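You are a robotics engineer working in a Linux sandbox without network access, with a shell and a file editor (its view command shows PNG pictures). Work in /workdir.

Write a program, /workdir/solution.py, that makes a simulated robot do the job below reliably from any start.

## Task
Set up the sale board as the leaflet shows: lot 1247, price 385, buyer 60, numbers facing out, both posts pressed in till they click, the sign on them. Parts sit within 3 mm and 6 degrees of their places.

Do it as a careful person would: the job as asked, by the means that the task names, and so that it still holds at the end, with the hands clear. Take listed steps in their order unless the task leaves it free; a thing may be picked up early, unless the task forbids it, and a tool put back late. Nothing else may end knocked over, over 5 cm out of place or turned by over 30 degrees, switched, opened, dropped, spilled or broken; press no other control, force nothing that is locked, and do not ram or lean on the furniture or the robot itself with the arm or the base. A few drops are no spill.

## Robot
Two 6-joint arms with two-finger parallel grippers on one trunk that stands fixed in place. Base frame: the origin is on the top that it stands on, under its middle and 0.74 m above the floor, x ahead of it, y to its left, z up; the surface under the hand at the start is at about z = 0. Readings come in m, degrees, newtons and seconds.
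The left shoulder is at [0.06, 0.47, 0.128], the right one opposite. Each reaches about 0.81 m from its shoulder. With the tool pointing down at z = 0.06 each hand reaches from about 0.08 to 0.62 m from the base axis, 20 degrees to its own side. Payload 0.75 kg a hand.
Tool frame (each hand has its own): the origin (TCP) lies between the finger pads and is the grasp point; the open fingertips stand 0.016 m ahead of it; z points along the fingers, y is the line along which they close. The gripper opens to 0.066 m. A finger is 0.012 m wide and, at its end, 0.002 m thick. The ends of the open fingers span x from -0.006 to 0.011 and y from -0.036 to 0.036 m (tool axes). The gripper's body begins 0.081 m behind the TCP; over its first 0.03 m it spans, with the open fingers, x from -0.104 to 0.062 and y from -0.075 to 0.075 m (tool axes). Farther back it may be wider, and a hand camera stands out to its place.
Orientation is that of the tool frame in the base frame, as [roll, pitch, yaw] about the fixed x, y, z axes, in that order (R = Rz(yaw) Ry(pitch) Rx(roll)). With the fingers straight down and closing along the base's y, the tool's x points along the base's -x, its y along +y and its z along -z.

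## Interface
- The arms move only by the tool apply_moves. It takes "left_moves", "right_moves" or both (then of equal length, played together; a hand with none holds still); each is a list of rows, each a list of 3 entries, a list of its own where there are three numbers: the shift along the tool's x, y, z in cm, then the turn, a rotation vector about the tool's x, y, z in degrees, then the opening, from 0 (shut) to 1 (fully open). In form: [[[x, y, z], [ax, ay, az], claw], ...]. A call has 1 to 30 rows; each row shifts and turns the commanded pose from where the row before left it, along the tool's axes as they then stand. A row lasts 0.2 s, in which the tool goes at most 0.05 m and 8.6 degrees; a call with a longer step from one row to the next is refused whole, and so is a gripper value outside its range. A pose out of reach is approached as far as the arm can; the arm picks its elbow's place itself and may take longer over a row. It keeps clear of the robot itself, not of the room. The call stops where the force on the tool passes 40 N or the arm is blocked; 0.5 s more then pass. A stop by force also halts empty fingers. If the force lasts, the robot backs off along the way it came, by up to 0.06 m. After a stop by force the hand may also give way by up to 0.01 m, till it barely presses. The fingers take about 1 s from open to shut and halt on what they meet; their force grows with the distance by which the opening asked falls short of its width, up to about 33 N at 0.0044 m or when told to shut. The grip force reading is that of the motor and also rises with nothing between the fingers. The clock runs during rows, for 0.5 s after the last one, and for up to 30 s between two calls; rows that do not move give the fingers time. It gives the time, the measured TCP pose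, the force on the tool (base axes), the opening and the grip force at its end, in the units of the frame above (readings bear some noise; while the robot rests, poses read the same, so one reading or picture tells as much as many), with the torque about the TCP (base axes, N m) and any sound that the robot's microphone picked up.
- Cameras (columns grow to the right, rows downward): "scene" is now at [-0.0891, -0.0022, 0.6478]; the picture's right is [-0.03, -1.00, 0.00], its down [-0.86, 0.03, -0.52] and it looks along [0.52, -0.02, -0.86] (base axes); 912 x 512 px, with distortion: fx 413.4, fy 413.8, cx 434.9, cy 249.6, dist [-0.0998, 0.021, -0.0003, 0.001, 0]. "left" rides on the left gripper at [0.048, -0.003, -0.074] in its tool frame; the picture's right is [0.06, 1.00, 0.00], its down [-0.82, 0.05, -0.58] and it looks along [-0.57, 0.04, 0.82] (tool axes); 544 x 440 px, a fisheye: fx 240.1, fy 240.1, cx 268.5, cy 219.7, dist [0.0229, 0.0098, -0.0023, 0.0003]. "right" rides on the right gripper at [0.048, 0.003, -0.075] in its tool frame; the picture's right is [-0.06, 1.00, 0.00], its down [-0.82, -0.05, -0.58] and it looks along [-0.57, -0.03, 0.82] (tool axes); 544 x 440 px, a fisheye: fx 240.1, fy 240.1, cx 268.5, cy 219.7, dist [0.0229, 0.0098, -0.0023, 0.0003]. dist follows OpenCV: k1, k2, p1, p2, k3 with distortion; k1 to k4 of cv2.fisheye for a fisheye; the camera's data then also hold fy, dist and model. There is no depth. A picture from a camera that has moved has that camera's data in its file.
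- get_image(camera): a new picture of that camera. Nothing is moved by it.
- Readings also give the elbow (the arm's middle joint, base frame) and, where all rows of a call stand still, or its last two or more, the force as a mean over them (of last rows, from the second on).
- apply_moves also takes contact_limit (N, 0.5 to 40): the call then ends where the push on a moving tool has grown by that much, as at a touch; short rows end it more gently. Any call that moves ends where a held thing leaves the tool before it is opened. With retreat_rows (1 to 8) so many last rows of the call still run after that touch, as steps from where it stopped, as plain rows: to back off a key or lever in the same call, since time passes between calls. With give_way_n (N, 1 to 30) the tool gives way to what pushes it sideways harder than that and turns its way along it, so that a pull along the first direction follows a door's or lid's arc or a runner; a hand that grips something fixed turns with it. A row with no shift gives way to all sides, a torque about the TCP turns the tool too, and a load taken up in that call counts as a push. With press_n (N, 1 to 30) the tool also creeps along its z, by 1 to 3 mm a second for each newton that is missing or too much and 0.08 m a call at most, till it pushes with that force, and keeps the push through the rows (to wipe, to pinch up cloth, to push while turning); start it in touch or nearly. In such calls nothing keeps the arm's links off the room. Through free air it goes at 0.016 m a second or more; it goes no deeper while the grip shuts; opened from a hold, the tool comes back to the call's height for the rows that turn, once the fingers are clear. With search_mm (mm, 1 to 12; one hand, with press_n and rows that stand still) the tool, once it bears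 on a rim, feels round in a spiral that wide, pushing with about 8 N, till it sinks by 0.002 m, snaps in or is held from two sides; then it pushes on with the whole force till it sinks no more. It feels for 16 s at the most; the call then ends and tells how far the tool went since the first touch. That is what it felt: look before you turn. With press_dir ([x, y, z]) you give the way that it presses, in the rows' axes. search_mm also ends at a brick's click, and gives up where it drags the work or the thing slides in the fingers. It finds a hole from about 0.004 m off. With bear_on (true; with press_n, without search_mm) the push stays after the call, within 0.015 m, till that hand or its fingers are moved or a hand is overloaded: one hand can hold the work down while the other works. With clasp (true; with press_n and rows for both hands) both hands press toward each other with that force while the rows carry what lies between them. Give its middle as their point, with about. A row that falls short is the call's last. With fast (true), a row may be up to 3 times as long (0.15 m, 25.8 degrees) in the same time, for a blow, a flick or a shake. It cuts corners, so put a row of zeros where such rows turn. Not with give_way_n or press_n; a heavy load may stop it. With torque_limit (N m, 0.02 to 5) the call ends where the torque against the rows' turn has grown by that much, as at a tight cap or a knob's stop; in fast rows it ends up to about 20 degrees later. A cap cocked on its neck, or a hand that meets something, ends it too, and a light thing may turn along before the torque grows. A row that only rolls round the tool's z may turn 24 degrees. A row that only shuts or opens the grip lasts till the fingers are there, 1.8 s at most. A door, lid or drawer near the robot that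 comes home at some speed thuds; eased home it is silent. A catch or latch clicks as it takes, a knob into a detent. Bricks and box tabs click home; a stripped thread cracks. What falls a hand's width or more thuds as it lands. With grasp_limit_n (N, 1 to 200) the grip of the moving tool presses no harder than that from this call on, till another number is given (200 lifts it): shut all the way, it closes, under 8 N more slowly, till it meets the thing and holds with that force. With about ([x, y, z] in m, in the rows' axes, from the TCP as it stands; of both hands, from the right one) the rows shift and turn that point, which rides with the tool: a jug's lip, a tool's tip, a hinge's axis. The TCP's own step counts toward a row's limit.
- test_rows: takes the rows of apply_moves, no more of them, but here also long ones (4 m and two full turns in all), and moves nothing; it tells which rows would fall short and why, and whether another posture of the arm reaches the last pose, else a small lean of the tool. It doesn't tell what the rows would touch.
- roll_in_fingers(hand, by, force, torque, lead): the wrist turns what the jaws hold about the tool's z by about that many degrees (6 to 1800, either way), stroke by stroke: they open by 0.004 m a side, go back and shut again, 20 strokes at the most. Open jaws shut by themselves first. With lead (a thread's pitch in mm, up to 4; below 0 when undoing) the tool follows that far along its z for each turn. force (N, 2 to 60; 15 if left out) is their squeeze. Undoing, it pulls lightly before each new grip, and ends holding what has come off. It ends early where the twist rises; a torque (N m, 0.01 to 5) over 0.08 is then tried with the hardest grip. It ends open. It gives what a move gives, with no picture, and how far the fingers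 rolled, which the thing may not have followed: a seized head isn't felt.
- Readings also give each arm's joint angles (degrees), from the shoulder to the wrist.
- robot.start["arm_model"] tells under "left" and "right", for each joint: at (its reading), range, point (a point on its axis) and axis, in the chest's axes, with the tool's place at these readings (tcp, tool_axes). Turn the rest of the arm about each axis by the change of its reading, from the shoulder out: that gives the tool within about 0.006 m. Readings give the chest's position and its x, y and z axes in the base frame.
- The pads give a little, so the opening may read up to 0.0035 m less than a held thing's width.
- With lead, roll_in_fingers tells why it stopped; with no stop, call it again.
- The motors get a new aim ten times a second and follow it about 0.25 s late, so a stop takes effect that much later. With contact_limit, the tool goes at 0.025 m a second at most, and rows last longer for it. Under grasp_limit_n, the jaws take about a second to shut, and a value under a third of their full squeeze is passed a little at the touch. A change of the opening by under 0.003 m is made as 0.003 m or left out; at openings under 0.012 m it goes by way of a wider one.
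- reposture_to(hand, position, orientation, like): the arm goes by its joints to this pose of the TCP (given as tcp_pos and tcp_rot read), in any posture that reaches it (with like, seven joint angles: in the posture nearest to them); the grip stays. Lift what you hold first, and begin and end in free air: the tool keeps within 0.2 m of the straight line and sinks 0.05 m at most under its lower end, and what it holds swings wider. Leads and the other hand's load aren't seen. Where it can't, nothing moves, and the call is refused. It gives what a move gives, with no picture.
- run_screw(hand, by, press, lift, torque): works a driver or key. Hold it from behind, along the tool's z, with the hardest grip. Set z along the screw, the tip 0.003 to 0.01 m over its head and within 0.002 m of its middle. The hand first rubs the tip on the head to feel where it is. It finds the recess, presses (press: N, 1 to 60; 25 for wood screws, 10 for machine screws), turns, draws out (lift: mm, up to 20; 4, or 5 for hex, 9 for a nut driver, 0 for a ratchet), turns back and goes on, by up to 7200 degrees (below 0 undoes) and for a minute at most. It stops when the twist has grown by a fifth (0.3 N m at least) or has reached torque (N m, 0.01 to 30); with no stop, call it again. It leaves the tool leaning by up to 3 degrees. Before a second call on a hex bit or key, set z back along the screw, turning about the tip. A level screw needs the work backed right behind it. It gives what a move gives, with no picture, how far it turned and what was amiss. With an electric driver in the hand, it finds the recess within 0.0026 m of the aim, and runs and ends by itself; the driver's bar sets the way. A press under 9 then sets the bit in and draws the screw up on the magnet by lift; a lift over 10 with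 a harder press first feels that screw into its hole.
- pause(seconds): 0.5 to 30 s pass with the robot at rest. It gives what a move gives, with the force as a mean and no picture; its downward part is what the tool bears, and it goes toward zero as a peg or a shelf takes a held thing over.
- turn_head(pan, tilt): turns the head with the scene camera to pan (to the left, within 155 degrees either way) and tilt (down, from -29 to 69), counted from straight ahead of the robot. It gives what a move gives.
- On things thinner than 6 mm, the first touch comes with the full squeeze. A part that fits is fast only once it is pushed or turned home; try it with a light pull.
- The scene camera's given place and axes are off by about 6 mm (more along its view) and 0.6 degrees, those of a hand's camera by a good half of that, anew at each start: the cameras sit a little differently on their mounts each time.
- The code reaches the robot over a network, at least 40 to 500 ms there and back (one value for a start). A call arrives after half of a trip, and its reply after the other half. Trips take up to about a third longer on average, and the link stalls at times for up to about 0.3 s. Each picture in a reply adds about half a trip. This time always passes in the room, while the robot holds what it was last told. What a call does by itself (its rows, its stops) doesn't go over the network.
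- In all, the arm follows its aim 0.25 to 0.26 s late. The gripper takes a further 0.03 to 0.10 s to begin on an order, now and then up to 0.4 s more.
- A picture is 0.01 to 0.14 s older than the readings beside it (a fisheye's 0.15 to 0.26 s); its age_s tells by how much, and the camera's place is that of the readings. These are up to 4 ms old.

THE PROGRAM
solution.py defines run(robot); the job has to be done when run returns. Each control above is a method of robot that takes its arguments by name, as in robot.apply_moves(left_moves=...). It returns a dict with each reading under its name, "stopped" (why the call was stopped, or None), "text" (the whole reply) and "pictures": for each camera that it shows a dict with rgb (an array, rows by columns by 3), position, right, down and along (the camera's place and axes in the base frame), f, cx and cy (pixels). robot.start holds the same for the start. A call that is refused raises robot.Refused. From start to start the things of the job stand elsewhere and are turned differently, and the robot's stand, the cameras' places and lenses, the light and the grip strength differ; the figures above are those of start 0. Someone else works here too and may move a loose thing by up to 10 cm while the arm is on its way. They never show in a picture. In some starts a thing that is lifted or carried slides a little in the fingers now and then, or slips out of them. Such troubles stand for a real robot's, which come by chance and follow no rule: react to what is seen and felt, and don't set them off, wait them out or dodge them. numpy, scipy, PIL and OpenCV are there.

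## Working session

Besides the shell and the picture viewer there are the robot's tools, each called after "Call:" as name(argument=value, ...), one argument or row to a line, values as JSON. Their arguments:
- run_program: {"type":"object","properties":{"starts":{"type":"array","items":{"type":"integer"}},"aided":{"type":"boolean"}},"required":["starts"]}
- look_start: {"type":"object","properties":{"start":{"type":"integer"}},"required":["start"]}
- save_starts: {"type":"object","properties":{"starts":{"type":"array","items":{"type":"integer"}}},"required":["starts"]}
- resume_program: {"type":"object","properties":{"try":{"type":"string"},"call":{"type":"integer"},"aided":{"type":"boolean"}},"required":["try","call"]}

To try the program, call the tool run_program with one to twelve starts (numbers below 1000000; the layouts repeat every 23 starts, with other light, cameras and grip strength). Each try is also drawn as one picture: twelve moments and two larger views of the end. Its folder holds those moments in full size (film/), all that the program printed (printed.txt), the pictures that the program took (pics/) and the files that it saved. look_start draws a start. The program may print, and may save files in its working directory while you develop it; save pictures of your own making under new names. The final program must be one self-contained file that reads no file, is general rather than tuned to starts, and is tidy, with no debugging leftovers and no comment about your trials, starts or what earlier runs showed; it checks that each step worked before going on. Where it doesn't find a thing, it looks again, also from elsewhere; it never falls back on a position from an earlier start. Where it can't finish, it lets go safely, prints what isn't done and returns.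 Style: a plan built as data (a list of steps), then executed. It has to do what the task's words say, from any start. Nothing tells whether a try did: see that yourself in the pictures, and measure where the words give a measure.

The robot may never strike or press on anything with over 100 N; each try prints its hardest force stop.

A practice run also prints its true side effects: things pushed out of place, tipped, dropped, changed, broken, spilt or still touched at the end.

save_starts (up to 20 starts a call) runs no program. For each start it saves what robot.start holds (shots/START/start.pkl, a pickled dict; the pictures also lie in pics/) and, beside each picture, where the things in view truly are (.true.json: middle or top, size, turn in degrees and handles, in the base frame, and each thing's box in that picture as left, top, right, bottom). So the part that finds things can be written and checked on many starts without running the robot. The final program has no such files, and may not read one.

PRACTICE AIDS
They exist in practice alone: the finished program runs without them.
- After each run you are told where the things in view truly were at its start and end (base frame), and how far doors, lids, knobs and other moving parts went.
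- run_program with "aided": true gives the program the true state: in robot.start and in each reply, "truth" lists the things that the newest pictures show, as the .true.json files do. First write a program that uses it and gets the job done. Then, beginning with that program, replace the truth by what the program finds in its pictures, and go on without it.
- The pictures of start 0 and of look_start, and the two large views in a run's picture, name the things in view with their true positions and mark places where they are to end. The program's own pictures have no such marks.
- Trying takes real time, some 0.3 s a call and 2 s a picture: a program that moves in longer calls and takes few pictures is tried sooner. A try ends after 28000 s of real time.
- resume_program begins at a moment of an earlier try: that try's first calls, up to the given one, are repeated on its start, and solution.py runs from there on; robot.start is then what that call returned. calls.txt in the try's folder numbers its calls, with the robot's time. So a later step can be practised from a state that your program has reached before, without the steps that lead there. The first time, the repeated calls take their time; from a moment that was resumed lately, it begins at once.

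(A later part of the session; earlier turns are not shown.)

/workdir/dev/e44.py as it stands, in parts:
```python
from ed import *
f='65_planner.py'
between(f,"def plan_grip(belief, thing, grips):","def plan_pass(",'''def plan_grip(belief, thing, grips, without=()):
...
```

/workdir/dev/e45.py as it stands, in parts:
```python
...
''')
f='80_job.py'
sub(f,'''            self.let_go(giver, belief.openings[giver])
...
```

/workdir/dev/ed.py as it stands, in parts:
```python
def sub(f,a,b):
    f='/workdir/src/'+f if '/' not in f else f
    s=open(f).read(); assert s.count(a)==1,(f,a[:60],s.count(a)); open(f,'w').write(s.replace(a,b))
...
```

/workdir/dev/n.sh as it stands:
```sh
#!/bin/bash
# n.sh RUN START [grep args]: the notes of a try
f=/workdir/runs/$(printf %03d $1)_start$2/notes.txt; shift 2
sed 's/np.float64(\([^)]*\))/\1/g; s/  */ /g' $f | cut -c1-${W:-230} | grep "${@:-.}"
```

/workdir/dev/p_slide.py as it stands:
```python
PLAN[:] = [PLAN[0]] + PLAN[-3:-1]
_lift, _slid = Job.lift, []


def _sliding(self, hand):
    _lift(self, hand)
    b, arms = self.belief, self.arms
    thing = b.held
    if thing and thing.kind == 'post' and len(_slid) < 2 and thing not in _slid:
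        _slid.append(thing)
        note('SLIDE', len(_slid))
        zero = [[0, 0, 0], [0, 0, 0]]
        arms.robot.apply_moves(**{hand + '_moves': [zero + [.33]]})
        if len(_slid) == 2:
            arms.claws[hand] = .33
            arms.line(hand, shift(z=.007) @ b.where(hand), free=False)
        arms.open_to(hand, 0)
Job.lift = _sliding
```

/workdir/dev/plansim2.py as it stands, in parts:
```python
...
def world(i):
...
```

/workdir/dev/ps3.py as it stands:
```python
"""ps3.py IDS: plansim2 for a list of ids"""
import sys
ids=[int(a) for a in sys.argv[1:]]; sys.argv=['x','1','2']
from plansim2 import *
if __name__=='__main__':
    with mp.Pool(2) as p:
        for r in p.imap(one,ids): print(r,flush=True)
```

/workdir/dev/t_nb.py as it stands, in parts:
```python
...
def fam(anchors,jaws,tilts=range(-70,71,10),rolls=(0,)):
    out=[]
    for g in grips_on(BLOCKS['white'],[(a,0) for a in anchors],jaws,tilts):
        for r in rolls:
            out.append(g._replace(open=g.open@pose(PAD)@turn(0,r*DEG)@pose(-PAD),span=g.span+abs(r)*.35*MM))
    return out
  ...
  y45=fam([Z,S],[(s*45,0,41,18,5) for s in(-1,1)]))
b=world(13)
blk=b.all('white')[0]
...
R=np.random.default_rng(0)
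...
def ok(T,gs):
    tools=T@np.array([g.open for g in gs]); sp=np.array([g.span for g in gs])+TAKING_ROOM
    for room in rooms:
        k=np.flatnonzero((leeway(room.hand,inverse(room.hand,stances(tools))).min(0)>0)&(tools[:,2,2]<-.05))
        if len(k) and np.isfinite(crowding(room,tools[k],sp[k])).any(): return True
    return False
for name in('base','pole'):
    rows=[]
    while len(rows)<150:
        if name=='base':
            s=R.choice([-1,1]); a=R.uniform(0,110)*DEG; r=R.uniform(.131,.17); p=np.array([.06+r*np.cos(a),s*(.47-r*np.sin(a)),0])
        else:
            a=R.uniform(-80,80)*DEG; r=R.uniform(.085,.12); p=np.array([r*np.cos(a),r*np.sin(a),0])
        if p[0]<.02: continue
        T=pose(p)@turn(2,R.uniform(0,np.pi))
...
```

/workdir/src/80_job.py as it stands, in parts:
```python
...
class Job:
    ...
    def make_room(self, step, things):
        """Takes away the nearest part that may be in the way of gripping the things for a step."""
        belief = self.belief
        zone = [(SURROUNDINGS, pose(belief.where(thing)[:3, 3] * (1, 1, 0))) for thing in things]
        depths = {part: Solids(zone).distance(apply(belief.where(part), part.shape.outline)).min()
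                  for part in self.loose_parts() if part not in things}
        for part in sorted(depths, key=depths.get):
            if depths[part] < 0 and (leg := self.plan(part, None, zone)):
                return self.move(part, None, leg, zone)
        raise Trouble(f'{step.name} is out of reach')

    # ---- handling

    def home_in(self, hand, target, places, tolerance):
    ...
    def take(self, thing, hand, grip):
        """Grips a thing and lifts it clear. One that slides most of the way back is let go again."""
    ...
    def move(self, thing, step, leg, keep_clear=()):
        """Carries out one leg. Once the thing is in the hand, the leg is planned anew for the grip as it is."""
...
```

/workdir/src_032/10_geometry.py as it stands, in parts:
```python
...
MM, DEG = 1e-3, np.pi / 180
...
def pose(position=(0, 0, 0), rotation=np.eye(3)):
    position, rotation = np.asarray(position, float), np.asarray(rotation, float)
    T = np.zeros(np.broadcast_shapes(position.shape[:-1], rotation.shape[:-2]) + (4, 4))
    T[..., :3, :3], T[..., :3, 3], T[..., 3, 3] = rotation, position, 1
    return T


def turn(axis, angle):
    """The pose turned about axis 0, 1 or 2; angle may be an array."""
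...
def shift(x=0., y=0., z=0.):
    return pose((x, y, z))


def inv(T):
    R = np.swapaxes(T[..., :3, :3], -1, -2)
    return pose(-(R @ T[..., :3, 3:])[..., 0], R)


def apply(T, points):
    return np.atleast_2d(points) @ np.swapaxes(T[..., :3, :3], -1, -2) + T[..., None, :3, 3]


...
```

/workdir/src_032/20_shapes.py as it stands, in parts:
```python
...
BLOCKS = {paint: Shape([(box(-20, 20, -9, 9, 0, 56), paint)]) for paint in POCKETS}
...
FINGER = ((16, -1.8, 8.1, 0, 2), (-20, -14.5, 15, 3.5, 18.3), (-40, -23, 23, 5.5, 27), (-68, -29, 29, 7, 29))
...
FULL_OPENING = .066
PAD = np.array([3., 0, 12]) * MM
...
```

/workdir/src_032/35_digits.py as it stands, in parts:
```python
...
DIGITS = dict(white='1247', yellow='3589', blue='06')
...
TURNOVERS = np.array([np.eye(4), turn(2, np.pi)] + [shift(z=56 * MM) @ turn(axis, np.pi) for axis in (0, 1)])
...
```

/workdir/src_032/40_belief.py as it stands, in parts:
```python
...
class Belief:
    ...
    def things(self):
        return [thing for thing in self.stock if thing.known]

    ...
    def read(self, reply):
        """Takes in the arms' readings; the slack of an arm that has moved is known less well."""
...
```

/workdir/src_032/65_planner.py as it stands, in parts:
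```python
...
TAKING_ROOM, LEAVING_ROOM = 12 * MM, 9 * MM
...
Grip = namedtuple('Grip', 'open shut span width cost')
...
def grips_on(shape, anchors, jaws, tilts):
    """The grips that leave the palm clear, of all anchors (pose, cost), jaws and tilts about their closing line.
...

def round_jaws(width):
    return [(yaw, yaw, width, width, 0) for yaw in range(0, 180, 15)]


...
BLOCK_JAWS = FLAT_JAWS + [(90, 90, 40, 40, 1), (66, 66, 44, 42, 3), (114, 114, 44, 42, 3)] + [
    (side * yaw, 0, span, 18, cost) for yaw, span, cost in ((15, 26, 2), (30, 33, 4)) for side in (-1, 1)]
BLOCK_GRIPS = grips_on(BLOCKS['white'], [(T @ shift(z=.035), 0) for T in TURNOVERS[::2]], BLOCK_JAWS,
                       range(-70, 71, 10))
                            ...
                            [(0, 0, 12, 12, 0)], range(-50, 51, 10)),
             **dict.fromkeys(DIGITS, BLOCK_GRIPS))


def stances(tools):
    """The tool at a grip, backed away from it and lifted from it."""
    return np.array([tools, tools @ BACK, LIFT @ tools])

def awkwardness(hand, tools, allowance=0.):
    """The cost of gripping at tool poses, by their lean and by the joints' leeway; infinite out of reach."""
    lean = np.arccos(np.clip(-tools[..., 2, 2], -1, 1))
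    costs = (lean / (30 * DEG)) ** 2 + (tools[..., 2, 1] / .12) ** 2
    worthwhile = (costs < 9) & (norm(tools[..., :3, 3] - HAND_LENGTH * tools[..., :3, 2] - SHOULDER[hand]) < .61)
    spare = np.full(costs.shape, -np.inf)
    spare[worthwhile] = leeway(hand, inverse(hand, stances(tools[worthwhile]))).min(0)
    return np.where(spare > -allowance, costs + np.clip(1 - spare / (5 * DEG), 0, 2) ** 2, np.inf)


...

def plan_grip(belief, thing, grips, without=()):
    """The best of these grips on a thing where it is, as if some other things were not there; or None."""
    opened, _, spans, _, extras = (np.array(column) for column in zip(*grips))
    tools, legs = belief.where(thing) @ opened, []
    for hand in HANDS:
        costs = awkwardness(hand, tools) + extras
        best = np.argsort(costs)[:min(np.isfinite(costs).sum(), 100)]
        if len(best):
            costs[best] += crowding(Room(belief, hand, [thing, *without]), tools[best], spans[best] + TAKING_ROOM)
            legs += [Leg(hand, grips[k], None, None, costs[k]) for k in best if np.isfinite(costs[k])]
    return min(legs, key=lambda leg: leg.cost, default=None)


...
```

```bash
cd /workdir/dev; W=170 ./n.sh 33 7 | awk '/left post/{f=1} f' | grep -v "home\|plan" | head -50; for s in 1 6 11; do echo == $s; W=150 ./n.sh 33 $s | awk '/left post/{f=1} f' | grep  "SLIDE\|slid\|TROUBLE\|found\|lost\|shut\|thud\|put\|=====" | head -32; done
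```

```text
[35 t=73.2] ===== the left post
[40 t=85.8] shut post 12.6 for 14.0
[41 t=87.6] SLIDE 1
[43 t=90.0] TROUBLE the post has shifted in the fingers 
[47 t=98.1] ===== the left post
[60 t=120.4] entered 6.8 [-0.7 -0.5]
[61 t=122.4] lowered to 1.2 3 [ 9. 16. 6.]
[64 t=125.6] put post [-0.01 -0.06 0.43 0.21 0.24 0.66] (51, 0.95)
[66 t=132.1] ===== the left post
[73 t=144.8] shut post 6.8 for 8.0
[74 t=146.6] pressed 12 [-0.39 0.5 3.67] [-7. 8. 5.]
[75 t=148.6] apply_moves {'heard': 'snap'}
[75 t=148.6] pressed 20 [ 0.35 0.65 -2.77] [ 8. -9. 30.]
[80 t=157.7] ===== the right post
[85 t=169.8] shut post 12.6 for 14.0
[86 t=171.6] SLIDE 2
[89 t=175.4] TROUBLE the post has shifted in the fingers 
[91 t=177.0] miss right white 16 0.15 [(69, 0.34, 1.0, 1), (69, 0.99, 1.0, 0)]
[93 t=183.1] ===== the right post
[95 t=188.8] miss right post 14 14.999999999999998 [(61, 0.67, 0.9, 0), (59, 0.91, 1.0, 0)]
[102 t=200.7] touched 2.3 [-0.1 -0.8]
[103 t=202.3] entered 8.2 [-0. -0.6]
[104 t=204.3] lowered to 2.4 3 [ 4. 4. 16.]
[105 t=205.7] apply_moves {'heard': 'snap'}
[105 t=205.7] lowered to 0.9 9 [ 4. 5. 23.]
[106 t=206.7] apply_moves {'stopped': 'stopped in row 1 (right hand): the force on the tool passed its limit at 40 N (the readings are from after the stop); the commanded
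[108 t=208.7] put post [0. 0. 0. 0. 0. 0.] (32, 0.85)
== 1
[38 t=90.5] ===== the left post
[46 t=107.9] shut post 12.7 for 14.0
[47 t=109.7] SLIDE 1
[49 t=112.8] lost post 13
[49 t=112.8] TROUBLE the post has slipped from the fingers 
[55 t=130.5] ===== the left post
[60 t=143.3] shut post 12.7 for 14.0
[61 t=145.0] SLIDE 2
[64 t=148.6] lost post 14
[64 t=148.6] TROUBLE the post has slipped from the fingers 
[243 t=1039.8] TROUBLE the left post was not found 
[360 t=1621.8] found left post 14 [ 0.4 -0.31 0.01] [1. 0. 0.] 0.76 0.73
[360 t=1621.8] ===== the left post
[365 t=1665.7] lost post 13
[367 t=1670.7] TROUBLE the post does not show where it should 
[369 t=1675.2] lost post 14
[444 t=2047.7] found left post 13 [ 0.4 -0.2 0. ] [0. 0. 1.] 0.72 1.0
[557 t=2622.7] TROUBLE the left post was not found 
[563 t=2652.1] found left post 14 [0.29 0.27 0. ] [0. 0. 1.] 0.49 0.89
[563 t=2652.1] ===== the left post
[575 t=2687.4] shut post 12.7 for 14.0
[581 t=2697.6] lost post 14
[587 t=2713.9] put post [ 0.11 -0.01 0.24 0.03 -0.13 -0.35] (62, 0.62)
[636 t=2966.0] found right post 14 [ 0.29 -0.19 0.01] [1. 0. 0.] 0.69 0.87
[636 t=2966.0] ===== the left post
[643 t=2990.7] shut post 7.0 for 8.0
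[651 t=3007.5] lost post 14
[667 t=3086.0] found right post 14 [ 0.31 -0.17 0.01] [ 0. -1. 0.] 0.65 1.0
[667 t=3086.0] ===== the right post
[675 t=3139.9] shut board 12.0 for 12.0
[682 t=3156.2] lost post 14
[701 t=3258.0] found right post 14 [ 0.36 -0.24 0. ] [0. 0. 1.] 0.73 0.99
== 6
[47 t=101.1] ===== the left post
[52 t=111.5] shut post 12.9 for 14.0
[53 t=113.2] SLIDE 1
[56 t=116.2] slid 35.0
[59 t=121.8] TROUBLE the post has stayed behind 
[61 t=126.2] ===== the left post
[66 t=137.8] shut post 12.8 for 14.0
[68 t=139.5] lost white 17
[79 t=170.0] put post [ 1.04 -0.45 -0.63 -0.8 -1.67 0.7 ] (62, 0.69)
[81 t=178.4] found scene white 17 [ 0.21 -0.25 0. ] [0. 0. 1.] 0.95 1.0
[81 t=178.4] ===== the left post
[86 t=189.6] shut post 7.0 for 8.0
[92 t=200.7] ===== the right post
[97 t=210.7] shut post 12.9 for 14.0
[98 t=212.4] SLIDE 2
[101 t=216.5] lost post 14
[101 t=216.5] TROUBLE the post has slipped from the fingers 
[116 t=278.9] found right post 14 [ 0.28 -0.42 0. ] [0. 0. 1.] 0.69 0.94
[116 t=278.9] ===== the right post
[119 t=296.7] lost post 14
[119 t=296.7] found right post 14 [ 0.31 -0.44 0.01] [1. 0. 0.] 0.45 0.66
[119 t=296.7] TROUBLE the post has moved 
[121 t=307.3] ===== the right post
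[123 t=344.2] TROUBLE the post has moved 
[125 t=351.8] ===== the right post
[127 t=380.7] lost post 14
[127 t=380.7] found right post 14 [ 0.32 -0.43 0.01] [ 0. -1. 0.] 0.52 0.67
[127 t=380.7] TROUBLE the post has moved 
[129 t=389.9] ===== the right post
[131 t=423.3] lost post 14
[131 t=423.3] TROUBLE the post does not show where it should 
[159 t=558.2] found right post 14 [ 0.29 -0.42 0. ] [0. 0. 1.] 0.43 0.83
== 11
[60 t=116.9] ===== the left post
[65 t=127.3] shut post 12.9 for 14.0
[66 t=128.8] SLIDE 1
[68 t=130.8] lost post 14
[68 t=130.8] TROUBLE the post has slipped from the fingers 
[251 t=979.5] TROUBLE the left post was not found 
[261 t=1033.5] found left post 14 [ 0.21 -0.34 0. ] [0. 0. 1.] 0.58 0.56
[261 t=1033.5] ===== the left post
[268 t=1054.7] shut post 12.9 for 14.0
[269 t=1056.3] SLIDE 2
[272 t=1059.7] TROUBLE the post has shifted in the fingers 
[276 t=1066.5] lost post 14
[449 t=1872.4] TROUBLE the left post was not found 
[638 t=2772.8] TROUBLE the left post was not found 
[811 t=3613.2] found right post 14 [0.25 0.16 0. ] [0. 0. 1.] 0.57 1.0
[811 t=3613.2] TROUBLE the left post was not found 
[813 t=3622.1] ===== the left post
[821 t=3633.5] put post [-0.29 -0.96 0.02 -0.06 0.08 -0.11] (51, 0.92)
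[823 t=3636.9] ===== the left post
[828 t=3646.5] shut post 12.9 for 14.0
[841 t=3666.9] put post [ 0.02 0.36 0.29 0.29 -0.32 0.02] (51, 0.91)
[843 t=3671.8] ===== the left post
[849 t=3686.0] shut post 7.0 for 8.0
[856 t=3700.2] ===== the right post
[858 t=3705.3] lost post 14
[858 t=3705.3] TROUBLE the post does not show where it should 
[1040 t=4569.6] TROUBLE the right post was not found 
[1067 t=4702.2] found right post 14 [ 0.23 -0.25 0. ] [0. 0. 1.] 0.62 1.0
[1067 t=4702.2] ===== the right post
[1070 t=4717.8] lost post 14
[1070 t=4717.8] TROUBLE the post does not show where it should 
[1263 t=5650.9] TROUBLE the right post was not found 
```

```bash
cd /workdir/dev && export OMP_NUM_THREADS=1 && python - <<'EOF'
s=open('t_nb.py').read()
a=s.index("F=dict("); z=s.index("b=world(13)")
s=s[:a]+'''F=dict(now=fam([Z],BLOCK_JAWS),r15=fam([Z],BLOCK_JAWS,rolls=(-15,15)),r25=fam([Z],BLOCK_JAWS,rolls=(-25,25)),r25s=fam([S],BLOCK_JAWS,rolls=(-25,25)),
  r25w=fam([shift(z=.042)],BLOCK_JAWS[:4],rolls=(-25,25)),r35s=fam([S],BLOCK_JAWS,rolls=(-35,35)),
  fine=fam([Z,S],BLOCK_JAWS+[(s*45,0,41,18,5) for s in(-1,1)]+[(y,90,44,40,3) for y in(78,102)],range(-85,86,5)))
'''+s[z:]
s=s.replace("for name in('base','pole'):","for name in('base',):").replace("a=R.uniform(0,110)*DEG; r=R.uniform(.131,.17)","a=R.uniform(85,112)*DEG; r=R.uniform(.131,.155)").replace("len(rows)<150","len(rows)<80").replace("if p[0]<.02","if p[0]<.01")
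s=s.replace("np.array([g.span for g in gs])+TAKING_ROOM","np.minimum(np.array([g.span for g in gs])+TAKING_ROOM,.066)")
open('t_nb2.py','w').write(s)
EOF
timeout 570 python t_nb2.py
```

```text
base {'now': 0.62, 'r15': 0.74, 'r25': 0.85, 'r25s': 0.89, 'r25w': 0.8, 'r35s': 1.0, 'fine': 0.72} any 1.0
 fails now [(88, 132), (90, 143), (91, 133), (91, 136), (92, 131), (93, 141), (94, 141), (95, 135), (97, 141), (98, 139), (100, 135), (101, 131), (103, 138), (104, 149), (105, 142), (106, 136), (106, 136), (106, 136), (106, 142), (107, 140), (107, 141), (108, 136), (108, 146), (109, 132), (109, 137), (110, 133), (110, 139), (110, 139), (110, 141), (111, 131)]
 fails all []
```

```bash
cd /workdir/dev && export OMP_NUM_THREADS=1 && cat > e46.py <<'EOF'
from ed import *
f='65_planner.py'
sub(f,'''def round_jaws(width):''','''def tipping(shape, grips, rolls):
    """Grips like these, but with the open jaws leaning sideways, so that they tip the thing as they shut."""
    for grip, roll in itertools.product(grips, rolls):
        tool = grip.open @ pose(PAD) @ turn(0, roll * DEG) @ pose(-PAD)
        _, y, z = apply(inv(tool), shape.outline).T
        span = 2 * abs(y[z < FINGER[0][0] * MM]).max()
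        if span + TAKING_ROOM < FULL_OPENING:
            yield Grip(tool, grip.shut, span, grip.width, grip.cost + 4)


def round_jaws(width):''')
sub(f,'''             **dict.fromkeys(DIGITS, BLOCK_GRIPS))
''','''             **dict.fromkeys(DIGITS, BLOCK_GRIPS))
TIPPING_GRIPS = list(tipping(BLOCKS['white'], grips_on(
    BLOCKS['white'], [(T @ shift(z=.041), 0) for T in TURNOVERS[::2]], BLOCK_JAWS, range(-60, 61, 10)),
    (-35, -25, -15, 15, 25, 35)))
''')
sub(f,"def awkwardness(hand, tools, allowance=0.):","def awkwardness(hand, tools, allowance=0., most=9):")
sub(f,"worthwhile = (costs < 9) &","worthwhile = (costs < most) &")
sub(f,"def plan_grip(belief, thing, grips, without=()):","def plan_grip(belief, thing, grips, without=(), most=9):")
sub(f,'''        costs = awkwardness(hand, tools) + extras
        best = np.argsort(costs)[:min(np.isfinite(costs).sum(), 100)]''','''        costs = awkwardness(hand, tools, most=most) + extras
        best = np.argsort(costs)[:min(np.isfinite(costs).sum(), 300)]''')
f='80_job.py'
sub(f,'''        """Takes away the nearest part that may be in the way of gripping the things for a step."""''','''        """Takes away the nearest part that may be in the way of the things for a step, or tips out a wedged block."""''')
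sub(f,'''                return self.move(part, None, leg, zone)
''','''                return self.move(part, None, leg, zone)
        if step.digit and not plan_grip(belief, things[0], BLOCK_GRIPS):
            if leg := plan_grip(belief, things[0], TIPPING_GRIPS, most=30):
                return self.take(things[0], leg.hand, leg.grip)
''')
EOF
python e46.py; python - <<'EOF'
s=open('t_nb2.py').read()
a=s.index("F=dict("); z=s.index("b=world(13)")
s=s[:a]+'''F=dict(now=fam([Z],BLOCK_JAWS),tip=TIPPING_GRIPS); print(len(TIPPING_GRIPS))
'''+s[z:]
open('t_nb2.py','w').write(s)
EOF
timeout 300 python t_nb2.py; timeout 250 python ps3.py 29 43 137 142 | cut -c1-200
```

```text
2328
base {'now': 0.62, 'tip': 0.94} any 0.9375
 fails now [(88, 132), (90, 143), (91, 133), (91, 136), (92, 131), (93, 141), (94, 141), (95, 135), (97, 141), (98, 139), (100, 135), (101, 131), (103, 138), (104, 149), (105, 142), (106, 136), (106, 136), (106, 136), (106, 142), (107, 140), (107, 141), (108, 136), (108, 146), (109, 132), (109, 137), (110, 133), (110, 139), (110, 139), (110, 141), (111, 131)]
 fails all [(101, 131), (109, 132), (110, 133), (110, 139), (111, 131)]
 29 ok    49s w11 l4,r0 | DRAG13,r0,r0 | r5 | l5,r2 | l7,r3 | r2 | l9,r3 | r2 | l11,r3 | r1,P0 | r3,P0 | l0
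 43 ok    31s w 8 l5,r0 | r0 | r4 | l8,r0 | l7,r1 | r1 | r5 | r2 | l3 | r1,P0 | r0,P0 | l8,r0multiprocessing.pool.RemoteTraceback: 
"""
Traceback (most recent call last):
  File "/workdir/dev/plansim2.py", line 87, in one
    effort+=1; j.advance(step)
               ~~~~~~~~~^^^^^^
  File "/workdir/src/80_job.py", line 453, in advance
    return self.move(thing, step, legs[thing]) if thing else self.make_room(step, things)
                                                             ~~~~~~~~~~~~~~^^^^^^^^^^^^^^
  File "/workdir/src/80_job.py", line 206, in make_room
    return self.take(things[0], leg.hand, leg.grip)
           ~~~~~~~~~^^^^^^^^^^^^^^^^^^^^^^^^^^^^^^^
  File "/workdir/dev/plansim2.py", line 20, in take
    b.set(thing,hand,inv(grip.shut),spread(1,1,1,1,1,1)); thing.snug=False; s.log.append('%s%.0f'%(hand[0],s.cost))
                                                                                                           ^^^^^^
AttributeError: 'J' object has no attribute 'cost'. Did you mean: 'worst'?
"""

The above exception was the direct cause of the following exception:

Traceback (most recent call last):
  File "/workdir/dev/ps3.py", line 7, in <module>
    for r in p.imap(one,ids): print(r,flush=True)
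             ~~~~~~^^^^^^^^^
AttributeError: 'J' object has no attribute 'cost'
```

```bash
cd /workdir; ls; ls src dev | head -150
```

```text
dev
pics
runs
shots
solution.py
src
src_018
src_022
src_025b
src_026
src_031
src_032
start0
dev:
a1.py
a2.py
a3.py
a4.py
bi.pkl
bj.pkl
build.py
chk.py
cr.py
e1.py
e10.py
e11.py
e12.py
e2.py
e3.py
e30.py
e31.py
e32.py
e33.py
e4.py
e40.py
e41.py
e42.py
e43.py
e44.py
e45.py
e46.py
e5.py
e6.py
e7.py
e8.py
e9.py
ed.py
ev.py
fake.py
feas.py
feas2.py
feas3.py
fitlib.py
fk.py
font.txt
g1.py
g2.py
g3.py
g4.py
glyphs.pkl
hook.py
hs.py
ih.py
kin.py
lag.npy
lag2.pkl
layouts.pkl
lib.py
m0.png
m1.png
m2.png
m3.png
m4.png
m5.png
mkb.py
mont.py
n.sh
ov.py
ov2.py
p_body.py
p_drop.py
p_drop2.py
p_entry.py
p_nudge.py
p_slide.py
p_survey.py
p_waist.py
pc.py
pic.py
pl1.py
pl2.py
pl3.py
plansim.py
plansim2.py
plot.py
probe_base.py
ps3.py
pt.py
reach.py
replay.py
rp.py
s1.py
s2.py
s3.py
s4.py
s5.py
sm.py
t1.py
t10.py
t11.py
t12.py
t2.py
t3.py
t4.py
t5.py
t6.py
t7.py
t8.py
t9.py
t_65.py
t_bi.py
t_bj.py
t_bk.py
t_body.py
t_body2.py
t_body3.py
t_body4.py
t_ck.py
t_cr.py
t_en.py
t_ey.py
t_f.py
t_fe.py
t_fp.py
t_hu.py
t_jo.py
t_lag.py
t_lag2.py
t_lay.py
t_ly.py
t_mv.py
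t_nb.py
t_nb2.py
t_nu.py
t_plan2.py
t_rt.py
t_rt2.py
t_sd.py
t_se.py
t_sg.py
t_sg2.py
t_sg3.py
t_sign.py
t_sl.py
t_up.py
tile.py
tr.py
v.png
v2.png
v45.png
v57.png
views.pkl
views2.pkl
```

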